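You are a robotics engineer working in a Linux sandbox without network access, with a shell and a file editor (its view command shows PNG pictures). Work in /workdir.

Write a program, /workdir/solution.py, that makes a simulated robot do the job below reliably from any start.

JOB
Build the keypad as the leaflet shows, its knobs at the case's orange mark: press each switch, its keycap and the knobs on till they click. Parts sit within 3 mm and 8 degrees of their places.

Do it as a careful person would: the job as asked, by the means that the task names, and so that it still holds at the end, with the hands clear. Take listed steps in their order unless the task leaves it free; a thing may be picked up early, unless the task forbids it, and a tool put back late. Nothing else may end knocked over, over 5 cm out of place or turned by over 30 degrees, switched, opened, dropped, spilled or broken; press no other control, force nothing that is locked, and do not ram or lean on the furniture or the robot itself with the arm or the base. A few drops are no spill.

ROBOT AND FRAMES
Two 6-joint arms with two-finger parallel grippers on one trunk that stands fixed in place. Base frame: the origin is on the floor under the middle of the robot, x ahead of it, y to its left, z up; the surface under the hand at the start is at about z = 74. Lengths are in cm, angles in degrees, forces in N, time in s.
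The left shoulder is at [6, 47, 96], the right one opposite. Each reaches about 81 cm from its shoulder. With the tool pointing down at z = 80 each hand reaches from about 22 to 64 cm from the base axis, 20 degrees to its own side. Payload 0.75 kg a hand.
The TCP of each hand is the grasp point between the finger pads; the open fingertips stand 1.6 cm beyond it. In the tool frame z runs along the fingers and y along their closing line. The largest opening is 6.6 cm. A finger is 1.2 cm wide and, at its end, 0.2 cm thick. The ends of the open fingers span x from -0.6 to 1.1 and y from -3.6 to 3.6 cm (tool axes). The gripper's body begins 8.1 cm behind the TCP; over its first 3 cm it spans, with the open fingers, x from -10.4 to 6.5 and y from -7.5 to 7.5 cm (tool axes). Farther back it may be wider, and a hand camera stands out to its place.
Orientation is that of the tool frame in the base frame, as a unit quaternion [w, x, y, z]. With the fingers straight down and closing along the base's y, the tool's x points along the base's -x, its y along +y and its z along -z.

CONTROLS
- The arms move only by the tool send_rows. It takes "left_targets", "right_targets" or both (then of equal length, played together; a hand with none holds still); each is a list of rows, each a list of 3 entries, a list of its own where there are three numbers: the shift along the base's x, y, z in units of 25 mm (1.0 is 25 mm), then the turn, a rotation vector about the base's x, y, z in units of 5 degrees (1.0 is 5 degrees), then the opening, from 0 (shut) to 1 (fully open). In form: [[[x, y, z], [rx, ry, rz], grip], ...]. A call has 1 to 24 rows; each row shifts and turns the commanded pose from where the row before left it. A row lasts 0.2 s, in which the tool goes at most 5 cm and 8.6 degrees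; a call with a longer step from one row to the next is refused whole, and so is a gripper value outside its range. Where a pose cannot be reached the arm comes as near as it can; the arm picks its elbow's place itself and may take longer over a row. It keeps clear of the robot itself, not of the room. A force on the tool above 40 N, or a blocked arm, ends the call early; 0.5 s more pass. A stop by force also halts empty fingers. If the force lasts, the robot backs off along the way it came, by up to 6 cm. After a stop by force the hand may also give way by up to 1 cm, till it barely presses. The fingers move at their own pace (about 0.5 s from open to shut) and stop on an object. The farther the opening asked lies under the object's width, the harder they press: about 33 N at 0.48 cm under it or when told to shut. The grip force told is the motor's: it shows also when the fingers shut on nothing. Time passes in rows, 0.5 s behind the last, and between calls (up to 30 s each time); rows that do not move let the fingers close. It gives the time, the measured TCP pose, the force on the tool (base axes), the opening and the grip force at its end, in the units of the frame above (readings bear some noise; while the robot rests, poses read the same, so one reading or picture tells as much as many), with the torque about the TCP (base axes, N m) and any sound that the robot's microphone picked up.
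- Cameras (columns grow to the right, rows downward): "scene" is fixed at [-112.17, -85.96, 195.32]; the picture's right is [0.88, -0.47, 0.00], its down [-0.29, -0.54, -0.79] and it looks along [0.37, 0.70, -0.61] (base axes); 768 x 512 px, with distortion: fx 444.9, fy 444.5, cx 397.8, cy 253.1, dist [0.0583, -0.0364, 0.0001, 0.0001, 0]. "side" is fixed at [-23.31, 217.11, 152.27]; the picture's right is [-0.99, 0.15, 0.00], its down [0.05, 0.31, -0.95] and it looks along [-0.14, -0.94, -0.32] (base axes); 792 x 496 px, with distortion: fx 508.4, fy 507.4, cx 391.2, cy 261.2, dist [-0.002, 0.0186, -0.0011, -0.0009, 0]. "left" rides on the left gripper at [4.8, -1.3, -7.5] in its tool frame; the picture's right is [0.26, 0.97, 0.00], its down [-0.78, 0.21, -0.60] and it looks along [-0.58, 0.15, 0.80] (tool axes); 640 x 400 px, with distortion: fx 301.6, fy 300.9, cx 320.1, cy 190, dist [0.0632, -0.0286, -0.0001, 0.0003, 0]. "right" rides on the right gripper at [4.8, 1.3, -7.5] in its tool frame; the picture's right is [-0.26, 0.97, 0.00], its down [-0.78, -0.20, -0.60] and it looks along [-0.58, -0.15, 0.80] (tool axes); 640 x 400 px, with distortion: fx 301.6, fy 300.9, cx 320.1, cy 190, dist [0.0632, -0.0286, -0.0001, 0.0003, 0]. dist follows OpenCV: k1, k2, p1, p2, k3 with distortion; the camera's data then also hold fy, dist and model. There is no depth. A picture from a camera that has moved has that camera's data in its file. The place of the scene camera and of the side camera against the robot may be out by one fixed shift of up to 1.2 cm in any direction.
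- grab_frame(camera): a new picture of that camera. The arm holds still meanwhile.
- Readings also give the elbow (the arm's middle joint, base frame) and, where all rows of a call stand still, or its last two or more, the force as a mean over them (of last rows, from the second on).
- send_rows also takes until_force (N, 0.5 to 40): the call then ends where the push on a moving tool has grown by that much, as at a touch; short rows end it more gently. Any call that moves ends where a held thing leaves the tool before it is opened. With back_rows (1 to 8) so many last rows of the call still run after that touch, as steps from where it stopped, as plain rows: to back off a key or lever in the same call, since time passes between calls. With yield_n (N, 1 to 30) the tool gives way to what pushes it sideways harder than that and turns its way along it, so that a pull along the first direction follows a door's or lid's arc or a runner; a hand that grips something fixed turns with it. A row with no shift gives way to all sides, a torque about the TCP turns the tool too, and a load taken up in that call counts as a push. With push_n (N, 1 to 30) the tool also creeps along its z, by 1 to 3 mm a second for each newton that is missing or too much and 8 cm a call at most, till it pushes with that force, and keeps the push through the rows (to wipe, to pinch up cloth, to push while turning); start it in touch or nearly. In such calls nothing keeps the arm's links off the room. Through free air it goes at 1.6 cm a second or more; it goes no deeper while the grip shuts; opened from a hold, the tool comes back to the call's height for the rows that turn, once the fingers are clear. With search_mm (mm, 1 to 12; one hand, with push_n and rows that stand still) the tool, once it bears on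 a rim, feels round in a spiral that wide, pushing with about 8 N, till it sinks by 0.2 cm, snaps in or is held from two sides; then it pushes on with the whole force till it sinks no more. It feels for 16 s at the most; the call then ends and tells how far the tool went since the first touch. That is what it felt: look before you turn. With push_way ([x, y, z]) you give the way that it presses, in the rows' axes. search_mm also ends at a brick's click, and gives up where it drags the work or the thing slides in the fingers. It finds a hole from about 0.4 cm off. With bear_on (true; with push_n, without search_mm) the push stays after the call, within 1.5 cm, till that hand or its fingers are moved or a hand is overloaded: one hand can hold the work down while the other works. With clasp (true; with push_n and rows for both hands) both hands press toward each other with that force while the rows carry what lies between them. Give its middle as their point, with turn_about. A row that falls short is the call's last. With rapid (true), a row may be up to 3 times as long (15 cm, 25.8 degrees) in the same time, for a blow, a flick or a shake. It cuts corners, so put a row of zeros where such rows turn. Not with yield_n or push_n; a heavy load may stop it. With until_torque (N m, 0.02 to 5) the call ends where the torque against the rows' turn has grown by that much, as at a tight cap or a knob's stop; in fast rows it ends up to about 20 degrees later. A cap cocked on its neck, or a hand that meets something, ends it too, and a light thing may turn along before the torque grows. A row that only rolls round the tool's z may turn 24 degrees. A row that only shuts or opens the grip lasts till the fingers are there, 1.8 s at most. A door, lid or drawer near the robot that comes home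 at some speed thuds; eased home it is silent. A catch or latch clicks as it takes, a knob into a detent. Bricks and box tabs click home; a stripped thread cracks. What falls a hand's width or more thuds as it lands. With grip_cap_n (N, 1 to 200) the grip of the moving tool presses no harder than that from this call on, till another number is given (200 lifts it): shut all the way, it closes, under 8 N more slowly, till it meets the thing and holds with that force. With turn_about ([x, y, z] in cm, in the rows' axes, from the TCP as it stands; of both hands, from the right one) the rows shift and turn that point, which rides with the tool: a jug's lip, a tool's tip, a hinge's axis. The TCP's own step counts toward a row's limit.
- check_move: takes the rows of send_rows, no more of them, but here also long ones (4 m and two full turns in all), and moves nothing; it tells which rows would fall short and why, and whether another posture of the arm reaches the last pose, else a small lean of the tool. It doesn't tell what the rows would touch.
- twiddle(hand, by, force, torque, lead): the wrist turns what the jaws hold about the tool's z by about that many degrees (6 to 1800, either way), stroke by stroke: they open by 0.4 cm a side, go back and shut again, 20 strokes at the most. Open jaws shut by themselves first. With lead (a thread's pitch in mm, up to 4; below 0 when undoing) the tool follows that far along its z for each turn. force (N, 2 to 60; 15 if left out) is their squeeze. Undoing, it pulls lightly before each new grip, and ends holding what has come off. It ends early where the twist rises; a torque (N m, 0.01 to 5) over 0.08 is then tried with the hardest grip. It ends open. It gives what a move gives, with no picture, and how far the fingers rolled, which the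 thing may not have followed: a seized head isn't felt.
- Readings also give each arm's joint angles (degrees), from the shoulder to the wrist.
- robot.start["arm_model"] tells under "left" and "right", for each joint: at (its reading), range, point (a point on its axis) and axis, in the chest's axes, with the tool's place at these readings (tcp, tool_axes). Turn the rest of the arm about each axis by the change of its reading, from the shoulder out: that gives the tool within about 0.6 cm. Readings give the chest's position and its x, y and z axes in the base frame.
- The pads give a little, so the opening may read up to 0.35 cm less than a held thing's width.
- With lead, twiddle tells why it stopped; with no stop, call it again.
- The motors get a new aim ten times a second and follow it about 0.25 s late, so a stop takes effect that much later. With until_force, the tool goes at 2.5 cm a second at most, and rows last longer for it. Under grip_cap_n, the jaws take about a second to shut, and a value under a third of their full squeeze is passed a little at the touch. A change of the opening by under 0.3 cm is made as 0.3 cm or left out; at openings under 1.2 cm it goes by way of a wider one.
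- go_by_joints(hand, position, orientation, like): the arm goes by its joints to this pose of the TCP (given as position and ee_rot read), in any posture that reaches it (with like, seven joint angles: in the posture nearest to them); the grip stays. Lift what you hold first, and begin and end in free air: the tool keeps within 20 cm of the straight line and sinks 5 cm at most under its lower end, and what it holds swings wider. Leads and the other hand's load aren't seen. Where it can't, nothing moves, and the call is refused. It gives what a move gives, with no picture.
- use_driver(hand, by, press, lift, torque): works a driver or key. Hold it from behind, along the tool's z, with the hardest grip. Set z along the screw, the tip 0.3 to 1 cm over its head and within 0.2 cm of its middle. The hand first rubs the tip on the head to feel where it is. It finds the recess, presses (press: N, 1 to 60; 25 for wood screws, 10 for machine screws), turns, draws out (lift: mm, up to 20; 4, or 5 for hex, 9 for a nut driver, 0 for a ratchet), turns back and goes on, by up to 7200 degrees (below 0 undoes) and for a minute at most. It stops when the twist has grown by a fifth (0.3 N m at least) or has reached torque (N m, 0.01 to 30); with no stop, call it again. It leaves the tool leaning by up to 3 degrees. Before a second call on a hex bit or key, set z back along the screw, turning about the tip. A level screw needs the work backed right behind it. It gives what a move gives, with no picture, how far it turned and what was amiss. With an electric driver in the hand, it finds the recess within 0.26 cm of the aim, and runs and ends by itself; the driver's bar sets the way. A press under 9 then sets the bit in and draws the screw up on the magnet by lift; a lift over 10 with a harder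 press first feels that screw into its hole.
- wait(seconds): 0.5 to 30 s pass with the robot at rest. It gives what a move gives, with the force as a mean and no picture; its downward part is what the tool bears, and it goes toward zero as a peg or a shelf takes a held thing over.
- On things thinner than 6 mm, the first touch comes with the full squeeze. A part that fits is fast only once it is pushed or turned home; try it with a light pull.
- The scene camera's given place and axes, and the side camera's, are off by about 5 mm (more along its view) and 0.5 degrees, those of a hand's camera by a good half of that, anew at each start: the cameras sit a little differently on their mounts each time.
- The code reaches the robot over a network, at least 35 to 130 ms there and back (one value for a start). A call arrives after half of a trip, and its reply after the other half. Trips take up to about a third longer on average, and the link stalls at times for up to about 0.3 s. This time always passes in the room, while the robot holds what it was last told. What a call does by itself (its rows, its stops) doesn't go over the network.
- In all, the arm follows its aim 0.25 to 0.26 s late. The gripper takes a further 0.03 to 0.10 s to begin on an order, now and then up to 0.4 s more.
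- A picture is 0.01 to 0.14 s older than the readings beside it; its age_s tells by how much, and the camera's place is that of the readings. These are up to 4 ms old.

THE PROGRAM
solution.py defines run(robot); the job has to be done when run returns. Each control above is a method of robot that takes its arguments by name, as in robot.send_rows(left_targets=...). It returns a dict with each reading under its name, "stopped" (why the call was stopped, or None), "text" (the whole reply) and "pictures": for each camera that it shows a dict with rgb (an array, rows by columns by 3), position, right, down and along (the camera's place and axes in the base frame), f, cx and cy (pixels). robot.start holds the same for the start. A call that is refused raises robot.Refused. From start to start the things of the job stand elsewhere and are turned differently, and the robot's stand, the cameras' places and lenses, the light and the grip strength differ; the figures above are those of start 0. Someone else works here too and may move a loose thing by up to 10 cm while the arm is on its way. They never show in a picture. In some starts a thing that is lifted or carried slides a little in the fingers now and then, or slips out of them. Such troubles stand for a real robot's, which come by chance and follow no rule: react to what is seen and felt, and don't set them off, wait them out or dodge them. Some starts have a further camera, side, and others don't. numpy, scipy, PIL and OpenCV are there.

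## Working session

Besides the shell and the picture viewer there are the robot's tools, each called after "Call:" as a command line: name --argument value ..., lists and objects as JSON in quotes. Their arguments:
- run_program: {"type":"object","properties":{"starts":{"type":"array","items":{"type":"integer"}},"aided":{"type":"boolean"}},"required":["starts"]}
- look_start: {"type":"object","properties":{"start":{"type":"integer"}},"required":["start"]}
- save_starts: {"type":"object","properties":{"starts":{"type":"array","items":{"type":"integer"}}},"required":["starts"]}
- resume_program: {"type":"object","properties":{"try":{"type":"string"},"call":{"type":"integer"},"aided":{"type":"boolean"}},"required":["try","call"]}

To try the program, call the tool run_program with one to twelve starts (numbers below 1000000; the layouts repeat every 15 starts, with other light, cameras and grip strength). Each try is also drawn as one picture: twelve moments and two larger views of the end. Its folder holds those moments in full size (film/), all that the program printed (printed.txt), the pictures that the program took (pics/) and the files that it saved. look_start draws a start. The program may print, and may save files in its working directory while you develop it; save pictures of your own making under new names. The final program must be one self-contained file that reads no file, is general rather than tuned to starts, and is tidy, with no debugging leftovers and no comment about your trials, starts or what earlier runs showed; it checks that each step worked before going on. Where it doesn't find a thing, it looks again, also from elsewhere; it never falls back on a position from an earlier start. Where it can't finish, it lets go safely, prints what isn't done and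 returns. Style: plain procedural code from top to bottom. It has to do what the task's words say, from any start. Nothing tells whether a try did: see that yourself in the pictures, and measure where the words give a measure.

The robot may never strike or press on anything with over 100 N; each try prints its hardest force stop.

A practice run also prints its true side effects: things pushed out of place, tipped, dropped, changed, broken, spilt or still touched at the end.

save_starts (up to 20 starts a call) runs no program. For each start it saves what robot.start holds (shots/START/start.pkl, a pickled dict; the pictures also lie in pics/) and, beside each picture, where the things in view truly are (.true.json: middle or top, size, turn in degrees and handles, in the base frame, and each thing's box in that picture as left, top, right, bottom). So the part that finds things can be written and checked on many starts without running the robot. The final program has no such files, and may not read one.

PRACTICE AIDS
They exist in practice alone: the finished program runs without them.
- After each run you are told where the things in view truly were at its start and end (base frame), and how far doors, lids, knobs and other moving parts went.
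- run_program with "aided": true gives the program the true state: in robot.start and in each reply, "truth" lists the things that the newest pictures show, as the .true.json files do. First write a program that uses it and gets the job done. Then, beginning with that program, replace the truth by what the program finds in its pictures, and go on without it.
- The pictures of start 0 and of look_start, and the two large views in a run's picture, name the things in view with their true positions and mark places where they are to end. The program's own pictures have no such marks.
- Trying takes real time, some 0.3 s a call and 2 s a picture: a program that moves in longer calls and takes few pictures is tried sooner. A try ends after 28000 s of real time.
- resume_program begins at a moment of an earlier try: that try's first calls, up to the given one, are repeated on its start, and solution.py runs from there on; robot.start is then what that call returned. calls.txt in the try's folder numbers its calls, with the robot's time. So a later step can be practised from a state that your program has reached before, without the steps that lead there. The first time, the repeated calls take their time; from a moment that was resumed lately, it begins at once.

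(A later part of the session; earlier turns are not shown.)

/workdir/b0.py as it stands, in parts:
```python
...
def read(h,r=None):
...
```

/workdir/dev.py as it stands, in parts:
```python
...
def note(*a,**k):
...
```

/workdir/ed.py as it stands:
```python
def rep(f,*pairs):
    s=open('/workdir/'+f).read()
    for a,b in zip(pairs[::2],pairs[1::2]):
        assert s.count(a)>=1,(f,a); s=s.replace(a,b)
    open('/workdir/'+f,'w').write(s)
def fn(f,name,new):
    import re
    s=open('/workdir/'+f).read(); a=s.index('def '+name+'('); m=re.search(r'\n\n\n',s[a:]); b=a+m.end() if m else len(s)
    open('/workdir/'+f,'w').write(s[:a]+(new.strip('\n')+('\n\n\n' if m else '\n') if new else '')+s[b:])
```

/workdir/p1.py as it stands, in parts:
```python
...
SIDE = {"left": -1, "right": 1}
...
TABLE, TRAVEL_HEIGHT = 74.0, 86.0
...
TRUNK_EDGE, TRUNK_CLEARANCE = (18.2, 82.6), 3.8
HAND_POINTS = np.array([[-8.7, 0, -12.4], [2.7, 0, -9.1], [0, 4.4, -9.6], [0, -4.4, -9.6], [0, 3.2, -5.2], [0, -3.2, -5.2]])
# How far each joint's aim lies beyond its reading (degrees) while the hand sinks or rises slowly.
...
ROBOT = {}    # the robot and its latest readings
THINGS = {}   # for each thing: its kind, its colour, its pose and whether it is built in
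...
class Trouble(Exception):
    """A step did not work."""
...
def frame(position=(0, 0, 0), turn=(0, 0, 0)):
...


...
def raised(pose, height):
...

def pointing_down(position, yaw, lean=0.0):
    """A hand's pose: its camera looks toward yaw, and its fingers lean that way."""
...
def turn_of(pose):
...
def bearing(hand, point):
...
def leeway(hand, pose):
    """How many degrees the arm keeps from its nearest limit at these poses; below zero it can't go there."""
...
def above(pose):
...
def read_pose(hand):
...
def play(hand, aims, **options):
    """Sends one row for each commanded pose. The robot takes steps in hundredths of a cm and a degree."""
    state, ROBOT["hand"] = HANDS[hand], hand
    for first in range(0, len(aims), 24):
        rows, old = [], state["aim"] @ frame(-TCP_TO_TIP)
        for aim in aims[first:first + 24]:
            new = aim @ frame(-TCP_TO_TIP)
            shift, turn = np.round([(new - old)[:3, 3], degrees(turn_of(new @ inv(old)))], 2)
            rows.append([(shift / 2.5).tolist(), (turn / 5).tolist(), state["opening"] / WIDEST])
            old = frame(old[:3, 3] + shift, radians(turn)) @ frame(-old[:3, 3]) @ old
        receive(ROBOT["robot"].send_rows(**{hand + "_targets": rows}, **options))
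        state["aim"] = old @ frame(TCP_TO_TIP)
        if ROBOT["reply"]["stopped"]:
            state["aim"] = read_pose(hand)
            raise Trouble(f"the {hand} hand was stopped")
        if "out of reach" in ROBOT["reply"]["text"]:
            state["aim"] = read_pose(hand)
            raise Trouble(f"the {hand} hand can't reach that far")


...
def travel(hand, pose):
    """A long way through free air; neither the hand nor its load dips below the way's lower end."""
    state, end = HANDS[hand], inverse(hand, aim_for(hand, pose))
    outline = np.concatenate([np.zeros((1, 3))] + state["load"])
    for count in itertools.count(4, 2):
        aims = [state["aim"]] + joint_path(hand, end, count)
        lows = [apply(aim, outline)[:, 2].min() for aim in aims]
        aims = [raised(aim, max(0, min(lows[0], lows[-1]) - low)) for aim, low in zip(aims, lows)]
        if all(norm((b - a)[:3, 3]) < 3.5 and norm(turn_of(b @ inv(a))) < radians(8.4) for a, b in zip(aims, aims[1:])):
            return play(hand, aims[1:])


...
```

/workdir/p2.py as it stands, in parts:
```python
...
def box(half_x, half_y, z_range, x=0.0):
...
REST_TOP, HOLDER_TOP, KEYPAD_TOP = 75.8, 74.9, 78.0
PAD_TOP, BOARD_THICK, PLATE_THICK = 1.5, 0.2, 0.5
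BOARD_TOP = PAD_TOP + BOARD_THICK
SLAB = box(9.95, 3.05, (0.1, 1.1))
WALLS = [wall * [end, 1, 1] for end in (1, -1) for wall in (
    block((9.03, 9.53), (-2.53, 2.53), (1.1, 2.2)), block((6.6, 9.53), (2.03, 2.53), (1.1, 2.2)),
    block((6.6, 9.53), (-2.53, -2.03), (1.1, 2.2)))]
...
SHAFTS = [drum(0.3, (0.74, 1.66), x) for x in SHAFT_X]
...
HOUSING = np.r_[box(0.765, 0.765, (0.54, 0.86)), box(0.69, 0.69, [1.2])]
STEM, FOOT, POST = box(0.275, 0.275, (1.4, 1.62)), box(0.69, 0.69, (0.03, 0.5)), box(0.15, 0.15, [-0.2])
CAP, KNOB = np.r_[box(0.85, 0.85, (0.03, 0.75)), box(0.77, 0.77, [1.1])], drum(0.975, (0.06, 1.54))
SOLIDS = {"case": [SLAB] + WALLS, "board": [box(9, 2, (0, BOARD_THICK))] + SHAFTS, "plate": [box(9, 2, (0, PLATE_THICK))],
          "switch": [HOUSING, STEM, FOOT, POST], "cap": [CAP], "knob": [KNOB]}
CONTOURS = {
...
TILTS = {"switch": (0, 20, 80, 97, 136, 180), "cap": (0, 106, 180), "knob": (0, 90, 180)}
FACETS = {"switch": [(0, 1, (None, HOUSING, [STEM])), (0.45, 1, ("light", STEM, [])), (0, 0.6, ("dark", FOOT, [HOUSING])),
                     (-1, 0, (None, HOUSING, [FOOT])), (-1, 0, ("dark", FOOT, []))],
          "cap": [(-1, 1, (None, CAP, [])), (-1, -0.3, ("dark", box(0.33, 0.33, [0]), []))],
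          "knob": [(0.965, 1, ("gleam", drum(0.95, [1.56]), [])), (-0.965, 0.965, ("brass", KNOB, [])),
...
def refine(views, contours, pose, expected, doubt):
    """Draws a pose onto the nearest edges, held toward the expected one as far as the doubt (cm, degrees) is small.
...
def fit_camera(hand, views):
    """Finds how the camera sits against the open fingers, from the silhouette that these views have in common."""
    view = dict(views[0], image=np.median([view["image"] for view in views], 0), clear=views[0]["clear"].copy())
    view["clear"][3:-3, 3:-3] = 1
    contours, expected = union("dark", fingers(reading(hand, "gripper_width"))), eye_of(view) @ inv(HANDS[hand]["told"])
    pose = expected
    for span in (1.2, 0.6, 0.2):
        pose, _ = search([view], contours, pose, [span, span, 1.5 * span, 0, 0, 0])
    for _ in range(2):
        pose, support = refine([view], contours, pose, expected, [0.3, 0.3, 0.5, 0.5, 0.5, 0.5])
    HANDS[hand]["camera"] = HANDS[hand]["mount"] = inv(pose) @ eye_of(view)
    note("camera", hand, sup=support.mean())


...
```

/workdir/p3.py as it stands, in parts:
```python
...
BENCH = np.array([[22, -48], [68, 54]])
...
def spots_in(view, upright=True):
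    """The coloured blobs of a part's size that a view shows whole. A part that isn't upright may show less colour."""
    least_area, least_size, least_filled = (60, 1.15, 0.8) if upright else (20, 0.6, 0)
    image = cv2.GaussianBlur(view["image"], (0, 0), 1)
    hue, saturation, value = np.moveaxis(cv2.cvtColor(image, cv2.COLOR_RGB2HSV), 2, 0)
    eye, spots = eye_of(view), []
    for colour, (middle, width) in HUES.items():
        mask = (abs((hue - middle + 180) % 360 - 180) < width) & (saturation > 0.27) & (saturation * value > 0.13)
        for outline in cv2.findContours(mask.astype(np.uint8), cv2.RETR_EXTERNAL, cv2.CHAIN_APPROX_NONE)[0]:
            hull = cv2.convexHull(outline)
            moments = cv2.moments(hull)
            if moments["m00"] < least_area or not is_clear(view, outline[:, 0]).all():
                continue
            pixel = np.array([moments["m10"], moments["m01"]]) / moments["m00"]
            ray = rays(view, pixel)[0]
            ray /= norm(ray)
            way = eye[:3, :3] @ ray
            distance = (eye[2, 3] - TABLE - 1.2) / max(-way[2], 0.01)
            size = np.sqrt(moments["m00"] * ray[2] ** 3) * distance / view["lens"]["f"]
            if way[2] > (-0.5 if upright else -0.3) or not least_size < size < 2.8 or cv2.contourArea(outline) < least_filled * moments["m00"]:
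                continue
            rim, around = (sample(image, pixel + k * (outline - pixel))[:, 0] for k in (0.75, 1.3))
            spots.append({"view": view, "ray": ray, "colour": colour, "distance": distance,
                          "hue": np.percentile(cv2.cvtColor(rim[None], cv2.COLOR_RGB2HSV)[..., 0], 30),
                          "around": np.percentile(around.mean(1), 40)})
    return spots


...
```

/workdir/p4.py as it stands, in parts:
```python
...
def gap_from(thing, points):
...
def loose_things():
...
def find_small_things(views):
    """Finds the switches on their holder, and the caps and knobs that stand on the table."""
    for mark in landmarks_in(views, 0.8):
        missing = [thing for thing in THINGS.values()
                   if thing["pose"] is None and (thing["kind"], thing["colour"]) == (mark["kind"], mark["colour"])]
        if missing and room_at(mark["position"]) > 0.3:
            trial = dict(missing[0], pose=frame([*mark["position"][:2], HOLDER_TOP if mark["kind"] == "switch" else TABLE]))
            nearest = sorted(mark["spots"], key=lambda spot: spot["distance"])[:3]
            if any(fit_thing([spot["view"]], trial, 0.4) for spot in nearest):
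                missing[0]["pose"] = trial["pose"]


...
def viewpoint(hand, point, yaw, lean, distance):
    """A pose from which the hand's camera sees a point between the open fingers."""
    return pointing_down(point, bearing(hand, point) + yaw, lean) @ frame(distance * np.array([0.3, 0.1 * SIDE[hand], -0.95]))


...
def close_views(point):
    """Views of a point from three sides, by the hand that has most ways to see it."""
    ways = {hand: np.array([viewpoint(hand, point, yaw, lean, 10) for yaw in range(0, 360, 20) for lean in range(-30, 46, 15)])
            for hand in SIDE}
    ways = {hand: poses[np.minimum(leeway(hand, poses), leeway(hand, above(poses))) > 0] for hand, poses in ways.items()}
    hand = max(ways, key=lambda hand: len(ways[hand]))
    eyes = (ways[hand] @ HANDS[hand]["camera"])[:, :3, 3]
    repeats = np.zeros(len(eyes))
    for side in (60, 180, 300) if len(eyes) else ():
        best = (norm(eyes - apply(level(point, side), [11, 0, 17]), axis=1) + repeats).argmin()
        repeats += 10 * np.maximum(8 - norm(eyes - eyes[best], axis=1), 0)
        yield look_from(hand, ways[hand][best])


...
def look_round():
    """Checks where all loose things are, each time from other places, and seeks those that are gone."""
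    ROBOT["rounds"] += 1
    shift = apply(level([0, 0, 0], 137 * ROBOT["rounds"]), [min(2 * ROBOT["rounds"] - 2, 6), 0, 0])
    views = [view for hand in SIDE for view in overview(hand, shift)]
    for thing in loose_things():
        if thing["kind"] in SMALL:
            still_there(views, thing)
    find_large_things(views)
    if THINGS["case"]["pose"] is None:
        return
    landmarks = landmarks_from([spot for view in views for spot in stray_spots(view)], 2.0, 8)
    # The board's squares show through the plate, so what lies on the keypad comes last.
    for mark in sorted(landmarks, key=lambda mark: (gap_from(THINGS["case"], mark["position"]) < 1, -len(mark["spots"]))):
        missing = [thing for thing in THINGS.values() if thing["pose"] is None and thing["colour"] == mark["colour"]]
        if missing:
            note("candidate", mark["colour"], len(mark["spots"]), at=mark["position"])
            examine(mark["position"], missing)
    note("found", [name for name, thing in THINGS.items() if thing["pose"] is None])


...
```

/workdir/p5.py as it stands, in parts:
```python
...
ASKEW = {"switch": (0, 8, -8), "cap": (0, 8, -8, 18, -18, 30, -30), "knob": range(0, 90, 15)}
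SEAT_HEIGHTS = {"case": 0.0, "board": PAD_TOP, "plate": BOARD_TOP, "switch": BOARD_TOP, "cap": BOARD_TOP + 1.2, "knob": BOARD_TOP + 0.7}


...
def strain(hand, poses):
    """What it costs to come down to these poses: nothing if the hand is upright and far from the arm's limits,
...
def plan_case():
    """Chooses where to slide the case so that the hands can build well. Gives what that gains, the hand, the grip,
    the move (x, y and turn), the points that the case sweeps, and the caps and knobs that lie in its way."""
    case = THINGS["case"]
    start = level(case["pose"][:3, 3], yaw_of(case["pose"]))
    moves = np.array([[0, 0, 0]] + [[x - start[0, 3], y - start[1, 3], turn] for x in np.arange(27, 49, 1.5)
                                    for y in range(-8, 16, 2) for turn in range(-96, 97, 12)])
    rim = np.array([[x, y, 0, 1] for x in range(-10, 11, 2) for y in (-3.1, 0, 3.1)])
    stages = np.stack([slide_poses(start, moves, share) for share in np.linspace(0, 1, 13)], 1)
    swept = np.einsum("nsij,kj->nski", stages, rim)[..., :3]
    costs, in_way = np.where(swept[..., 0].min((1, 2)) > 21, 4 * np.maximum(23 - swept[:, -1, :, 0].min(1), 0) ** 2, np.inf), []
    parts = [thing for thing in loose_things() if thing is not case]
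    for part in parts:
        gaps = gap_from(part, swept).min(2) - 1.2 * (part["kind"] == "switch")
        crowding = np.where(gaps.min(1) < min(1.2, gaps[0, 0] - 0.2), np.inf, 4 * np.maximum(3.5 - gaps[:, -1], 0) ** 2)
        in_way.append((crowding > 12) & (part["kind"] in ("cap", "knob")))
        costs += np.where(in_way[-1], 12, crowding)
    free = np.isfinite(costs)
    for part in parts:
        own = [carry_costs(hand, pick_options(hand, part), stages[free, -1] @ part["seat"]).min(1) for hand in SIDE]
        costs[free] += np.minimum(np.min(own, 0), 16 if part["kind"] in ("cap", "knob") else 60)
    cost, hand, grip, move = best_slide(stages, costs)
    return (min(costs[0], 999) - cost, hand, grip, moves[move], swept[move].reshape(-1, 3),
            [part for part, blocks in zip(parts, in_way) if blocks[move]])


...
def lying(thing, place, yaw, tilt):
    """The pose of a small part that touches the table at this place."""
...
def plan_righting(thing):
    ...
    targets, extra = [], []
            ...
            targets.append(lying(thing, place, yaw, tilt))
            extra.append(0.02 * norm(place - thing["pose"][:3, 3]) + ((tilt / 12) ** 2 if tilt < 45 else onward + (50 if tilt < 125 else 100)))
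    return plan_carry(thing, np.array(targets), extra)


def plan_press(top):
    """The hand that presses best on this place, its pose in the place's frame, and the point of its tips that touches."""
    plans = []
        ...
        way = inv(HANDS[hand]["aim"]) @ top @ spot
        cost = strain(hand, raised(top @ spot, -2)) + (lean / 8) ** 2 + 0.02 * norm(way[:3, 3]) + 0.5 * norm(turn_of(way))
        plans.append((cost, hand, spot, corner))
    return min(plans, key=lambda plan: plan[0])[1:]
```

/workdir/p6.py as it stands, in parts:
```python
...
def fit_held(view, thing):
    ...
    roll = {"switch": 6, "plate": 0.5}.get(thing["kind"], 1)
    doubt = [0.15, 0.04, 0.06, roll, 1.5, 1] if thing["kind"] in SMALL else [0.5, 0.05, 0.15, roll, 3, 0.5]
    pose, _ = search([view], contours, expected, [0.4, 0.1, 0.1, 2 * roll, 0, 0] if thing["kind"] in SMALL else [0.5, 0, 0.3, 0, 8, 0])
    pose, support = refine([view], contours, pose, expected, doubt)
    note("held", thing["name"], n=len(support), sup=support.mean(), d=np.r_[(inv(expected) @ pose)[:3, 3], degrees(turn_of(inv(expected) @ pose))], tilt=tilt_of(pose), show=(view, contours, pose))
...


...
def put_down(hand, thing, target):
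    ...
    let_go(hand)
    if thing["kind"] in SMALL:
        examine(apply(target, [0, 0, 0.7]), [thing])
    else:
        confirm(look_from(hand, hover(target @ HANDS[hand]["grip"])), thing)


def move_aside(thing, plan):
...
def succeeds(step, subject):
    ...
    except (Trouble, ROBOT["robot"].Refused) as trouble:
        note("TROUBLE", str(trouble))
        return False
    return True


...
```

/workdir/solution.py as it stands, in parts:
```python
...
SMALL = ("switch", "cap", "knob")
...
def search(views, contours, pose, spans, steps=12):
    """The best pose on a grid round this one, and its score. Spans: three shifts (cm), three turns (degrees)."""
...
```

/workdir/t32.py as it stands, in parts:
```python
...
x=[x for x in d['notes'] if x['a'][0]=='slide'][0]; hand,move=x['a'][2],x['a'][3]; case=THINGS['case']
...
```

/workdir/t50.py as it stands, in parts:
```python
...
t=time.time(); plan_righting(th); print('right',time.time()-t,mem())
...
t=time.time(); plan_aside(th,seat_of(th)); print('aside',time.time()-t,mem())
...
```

```bash
cd /workdir && python - <<'E'
from ed import *
rep('p1.py','''HAND_POINTS = np.array([[-8.7, 0, -12.4], [2.7, 0, -9.1], [0, 4.4, -9.6], [0, -4.4, -9.6], [0, 3.2, -5.2], [0, -3.2, -5.2]])''',
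'''HAND_POINTS = ((-8.7, 0, -12.4), (2.7, 0, -9.1), (0, 4.4, -9.6), (0, -4.4, -9.6), (0, 3.2, -5.2), (0, -3.2, -5.2))''',
'''    for count in itertools.count(4, 2):''','''    for count in range(4, 120, 2):''',
'''        if all(norm((b - a)[:3, 3]) < 3.5 and norm(turn_of(b @ inv(a))) < radians(8.4) for a, b in zip(aims, aims[1:])):
            return play(hand, aims[1:])
''','''        steps = [inv(before) @ after for before, after in zip(aims, aims[1:])]
        if all(norm(step[:3, 3]) < 3.5 and norm(turn_of(step)) < radians(8.4) for step in steps):
            return play(hand, aims[1:])
    raise Trouble(f"the {hand} hand finds no way")
''','''        if ROBOT["reply"]["stopped"]:
            state["aim"] = read_pose(hand)
            raise Trouble(f"the {hand} hand was stopped")
        if "out of reach" in ROBOT["reply"]["text"]:
            state["aim"] = read_pose(hand)
            raise Trouble(f"the {hand} hand can't reach that far")
''','''        if ROBOT["reply"]["stopped"] or "out of reach" in ROBOT["reply"]["text"]:
            state["aim"] = read_pose(hand)
            raise Trouble(ROBOT["reply"]["stopped"] or f"the {hand} hand fell short")
''')
rep('p2.py','''SOLIDS = {"case": [SLAB] + WALLS, "board": [box(9, 2, (0, BOARD_THICK))] + SHAFTS, "plate": [box(9, 2, (0, PLATE_THICK))],
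          "switch": [HOUSING, STEM, FOOT, POST], "cap": [CAP], "knob": [KNOB]}''',
'''SOLIDS = {"case": [SLAB] + WALLS, "board": [box(9, 2, (0, BOARD_THICK))] + SHAFTS,
          "plate": [box(9, 2, (0, PLATE_THICK))], "switch": [HOUSING, STEM, FOOT, POST], "cap": [CAP], "knob": [KNOB]}''',
'WALLS), \n','WALLS),\n',
'''{"switch": [(0, 1, (None, HOUSING, [STEM])), (0.45, 1, ("light", STEM, [])), (0, 0.6, ("dark", FOOT, [HOUSING])),
                     (-1, 0,''','''{"switch": [(0, 1, (None, HOUSING, [STEM])), (0.45, 1, ("light", STEM, [])),
                     (0, 0.6, ("dark", FOOT, [HOUSING])),
                     (-1, 0,''')
rep('p3.py','''    least_area, least_size, least_filled = (60, 1.15, 0.8) if upright else (20, 0.6, 0)''',
'''    least_area, least_size, least_filled, least_slope = (60, 1.15, 0.8, 0.5) if upright else (20, 0.6, 0, 0.3)''',
'''            if way[2] > (-0.5 if upright else -0.3) or not least_size < size < 2.8 or cv2.contourArea(outline) < least_filled * moments["m00"]:''',
'''            filled = cv2.contourArea(outline) / moments["m00"]
            if -way[2] < least_slope or not least_size < size < 2.8 or filled < least_filled:''')
rep('p4.py','''            trial = dict(missing[0], pose=frame([*mark["position"][:2], HOLDER_TOP if mark["kind"] == "switch" else TABLE]))''',
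'''            height = HOLDER_TOP if mark["kind"] == "switch" else TABLE
            trial = dict(missing[0], pose=frame([*mark["position"][:2], height]))''',
'''    return pointing_down(point, bearing(hand, point) + yaw, lean) @ frame(distance * np.array([0.3, 0.1 * SIDE[hand], -0.95]))''',
'''    back = distance * np.array([0.3, 0.1 * SIDE[hand], -0.95])
    return pointing_down(point, bearing(hand, point) + yaw, lean) @ frame(back)''',
'''    ways = {hand: np.array([viewpoint(hand, point, yaw, lean, 10) for yaw in range(0, 360, 20) for lean in range(-30, 46, 15)])
            for hand in SIDE}
    ways = {hand: poses[np.minimum(leeway(hand, poses), leeway(hand, above(poses))) > 0] for hand, poses in ways.items()}
''','''    ways = {}
    for hand in SIDE:
        poses = np.array([viewpoint(hand, point, yaw, lean, 10)
                          for yaw in range(0, 360, 20) for lean in range(-30, 46, 15)])
        ways[hand] = poses[np.minimum(leeway(hand, poses), leeway(hand, above(poses))) > 0]
''','''    for mark in sorted(landmarks, key=lambda mark: (gap_from(THINGS["case"], mark["position"]) < 1, -len(mark["spots"]))):
''','''    landmarks.sort(key=lambda mark: (gap_from(THINGS["case"], mark["position"]) < 1, -len(mark["spots"])))
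    for mark in landmarks:
''')
rep('p5.py','''"switch": BOARD_TOP, "cap": BOARD_TOP + 1.2''','''"switch": BOARD_TOP,
                "cap": BOARD_TOP + 1.2''',
'''    costs, in_way = np.where(swept[..., 0].min((1, 2)) > 21, 4 * np.maximum(23 - swept[:, -1, :, 0].min(1), 0) ** 2, np.inf), []
    parts = [thing for thing in loose_things() if thing is not case]
''','''    to_edge = swept[..., 0].min(2) - BENCH[0, 0]
    costs = np.where(to_edge.min(1) > -1, 4 * np.maximum(1 - to_edge[:, -1], 0) ** 2, np.inf)
    parts, in_way = [thing for thing in loose_things() if thing is not case], []
''','''            extra.append(0.02 * norm(place - thing["pose"][:3, 3]) + ((tilt / 12) ** 2 if tilt < 45 else onward + (50 if tilt < 125 else 100)))
''','''            unfinished = (tilt / 12) ** 2 if tilt < 45 else onward + (50 if tilt < 125 else 100)
            extra.append(unfinished + 0.02 * norm(place - thing["pose"][:3, 3]))
''','''"""The hand that presses best on this place, its pose in the place's frame, and the point of its tips that touches."""''',
'''"""The hand that presses best on this place, its pose in the place's frame, and the point of it that touches."""''',
'''        cost = strain(hand, raised(top @ spot, -2)) + (lean / 8) ** 2 + 0.02 * norm(way[:3, 3]) + 0.5 * norm(turn_of(way))
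        plans.append((cost, hand, spot, corner))''','''        cost = strain(hand, raised(top @ spot, -2)) + (lean / 8) ** 2
        plans.append((cost + 0.02 * norm(way[:3, 3]) + 0.5 * norm(turn_of(way)), hand, spot, corner))''')
rep('p6.py','''        note("TROUBLE", str(trouble))
''','''        note("TROUBLE", str(trouble))
        print(f"A step failed: {trouble}")
''')
E
sh mkf; awk 'length>120 || / $/ {print FNR": "$0}' solution.py
```

```text
157:     gap = np.min([norm(np.maximum(pose[..., ::2, :] @ [*point, 1] - TRUNK_EDGE, 0), axis=-1) for point in HAND_POINTS], 0)
1096:     costs = costs[:, None] + strain(hand, poses[:, None] @ grips) + [3 * abs(x) + abs(roll) / 2 for x, roll, _, _ in ways]
1245:     pose, _ = search([view], contours, expected, [0.4, 0.1, 0.1, 2 * roll, 0, 0] if thing["kind"] in SMALL else [0.5, 0, 0.3, 0, 8, 0])
1401:     """A target for what the hand holds, tilted a little if the thing has turned in the fingers and the arm needs that."""
1473:         targets = np.array([thing["origin"]] + [lying(thing, place, yaw, 0) for place in places for yaw in range(0, 360, 30)])
```

```bash
cd /workdir && python - <<'E'
from ed import *
rep('p1.py','''    gap = np.min([norm(np.maximum(pose[..., ::2, :] @ [*point, 1] - TRUNK_EDGE, 0), axis=-1) for point in HAND_POINTS], 0)
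''','''    past_edge = np.array([pose[..., ::2, :] @ [*point, 1] - TRUNK_EDGE for point in HAND_POINTS])
    gap = norm(np.maximum(past_edge, 0), axis=-1).min(0)
''')
rep('p5.py','''    costs = costs[:, None] + strain(hand, poses[:, None] @ grips) + [3 * abs(x) + abs(roll) / 2 for x, roll, _, _ in ways]
''','''    costs = costs[:, None] + [3 * abs(x) + abs(roll) / 2 for x, roll, _, _ in ways]
    costs += strain(hand, poses[:, None] @ grips)
''')
rep('p6.py','''    doubt = [0.15, 0.04, 0.06, roll, 1.5, 1] if thing["kind"] in SMALL else [0.5, 0.05, 0.15, roll, 3, 0.5]
    pose, _ = search([view], contours, expected, [0.4, 0.1, 0.1, 2 * roll, 0, 0] if thing["kind"] in SMALL else [0.5, 0, 0.3, 0, 8, 0])
''','''    if thing["kind"] in SMALL:
        spans, doubt = [0.4, 0.1, 0.1, 2 * roll, 0, 0], [0.15, 0.04, 0.06, roll, 1.5, 1]
    else:
        spans, doubt = [0.5, 0, 0.3, 0, 8, 0], [0.5, 0.05, 0.15, roll, 3, 0.5]
    pose, _ = search([view], contours, expected, spans)
''','''"""A target for what the hand holds, tilted a little if the thing has turned in the fingers and the arm needs that."""''',
'''"""A target for what the hand holds, tilted a little if the arm can't reach it otherwise."""''',
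'''        targets = np.array([thing["origin"]] + [lying(thing, place, yaw, 0) for place in places for yaw in range(0, 360, 30)])
''','''        targets = np.array([thing["origin"]]
                           + [lying(thing, place, yaw, 0) for place in places for yaw in range(0, 360, 30)])
''')
import re
for i in range(1,7):
    s=open(f'p{i}.py').read().strip('\n')+'\n'+('\n\n' if i<6 else ''); open(f'p{i}.py','w').write(s)
E
sh mkf; awk 'length>120 || / $/ {print FNR": "$0}' solution.py; python - <<'E'
import ast,re,builtins
s=open('solution.py').read(); t=ast.parse(s)
names=[n.id for n in ast.walk(t) if isinstance(n,ast.Name) and isinstance(n.ctx,ast.Load)]
for n in t.body:
    defs=[n.name] if isinstance(n,(ast.FunctionDef,ast.ClassDef)) else [x.id for x in ast.walk(n) if isinstance(x,ast.Name) and isinstance(x.ctx,ast.Store)] if isinstance(n,ast.Assign) else []
    for d in defs:
        if d not in names: print('unused',d)
    if isinstance(n,ast.FunctionDef):
        st={x.id for x in ast.walk(n) if isinstance(x,ast.Name) and isinstance(x.ctx,ast.Store)}|{a.arg for a in n.args.args}; ld={x.id for x in ast.walk(n) if isinstance(x,ast.Name) and isinstance(x.ctx,ast.Load)}
        if st-ld-{'_'}: print(n.name,st-ld-{'_'})
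print('\n\n\n\n' in s, 'note' in s)
import solution
E
python t50.py; grep -n '#' solution.py | grep -v -- '-----' | cut -c1-150
```

```text
fit_camera {'support'}
unused run
False False
0 0 313.65111749864286 right [-17.3  -8.7  84. ] 8.691516876220703 249
0 1 -0.01534020494793964 right [0. 0. 0.] 9.169586896896362 290
12 0 8.068681432091388 right [ -8.6  -3.  -36. ] 7.7272889614105225 290
12 1 -0.007627991528465827 right [0. 0. 0.] 7.552422523498535 290
right 2.2424685955047607 290
aside 4.06490421295166 290
aside 4.040257215499878 290
23:# The upper front edge of the trunk's low bar (x and z), and the points of the hand that have to keep clear of it.
26:# How far each joint's aim lies beyond its reading (degrees) while the hand sinks or rises slowly.
30:STIFFNESS = np.array([120, 135, 370, 60, 60, 60])    # N m per radian
32:ROBOT = {}    # the robot and its latest readings
33:THINGS = {}   # for each thing: its kind, its colour, its pose and whether it is built in
34:HANDS = {}    # for each hand: its commanded pose, its opening and its calibration
94:# Joints: waist, shoulder (from upright), elbow (from straight), forearm roll, wrist bend, hand roll.
308:# A solid is a convex set of corners. A contour is (tone, solid, others): the solid's silhouette,
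309:# richer in that tone inside than outside, as far as it lies clear of the other solids.
339:# Every thing has its origin under its middle; the keypad's parts have their x toward the knobs.
367:# A small part that fell may lie at any of these tilts about its y. Which contours it shows then
368:# goes by how high the camera stands over the part's own level (as a sine, from and to).
369:# So it does for any knob: seen end on, its side mirrors the table, and its face may glare white.
526:    # The coarser the grid, the farther an edge draws.
712:# Where the right hand looks over the bench from: x, y, z, yaw and lean. The left hand mirrors it.
715:# Closer views for the calibration: yaw against the arm, lean and distance.
838:        # The mark, the squares and the holes tell one end from the other.
995:    # A switch stands on its holder with its post in a hole.
1013:    # The board's squares show through the plate, so what lies on the keypad comes last.
1043:# A grip is the pose of the hand in the frame of the thing; the fingers close along the thing's y.
1045:LEANS = range(-33, 46, 3)    # any farther, and the gripper's body comes too near the table
1074:    # With the camera underneath, a leaning hand sees its load from the side and judges it less well.
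1100:    possible[0] = True    # there is always an option, if only at an endless cost
1226:# How far above its seat a part first meets what it goes into.
1243:    if thing["kind"] == "plate":    # in the hand's shadow its rim is no lighter than the table
1276:    # Fingers that snap shut on a switch jolt its neighbours off the holder.
```

```bash
cd /workdir && python - <<'E'
from ed import *
rep('p2.py','''        pose, support = refine([view], contours, pose, expected, [0.3, 0.3, 0.5, 0.5, 0.5, 0.5])''','''        pose, _ = refine([view], contours, pose, expected, [0.3, 0.3, 0.5, 0.5, 0.5, 0.5])''','''    note("camera", hand, sup=support.mean())
''','')
E
sh mkf; python -c "import solution"; cp solution.py final1.py; md5sum solution.py
```

```text
44eaabfcc0a182424173439349793568  solution.py
```

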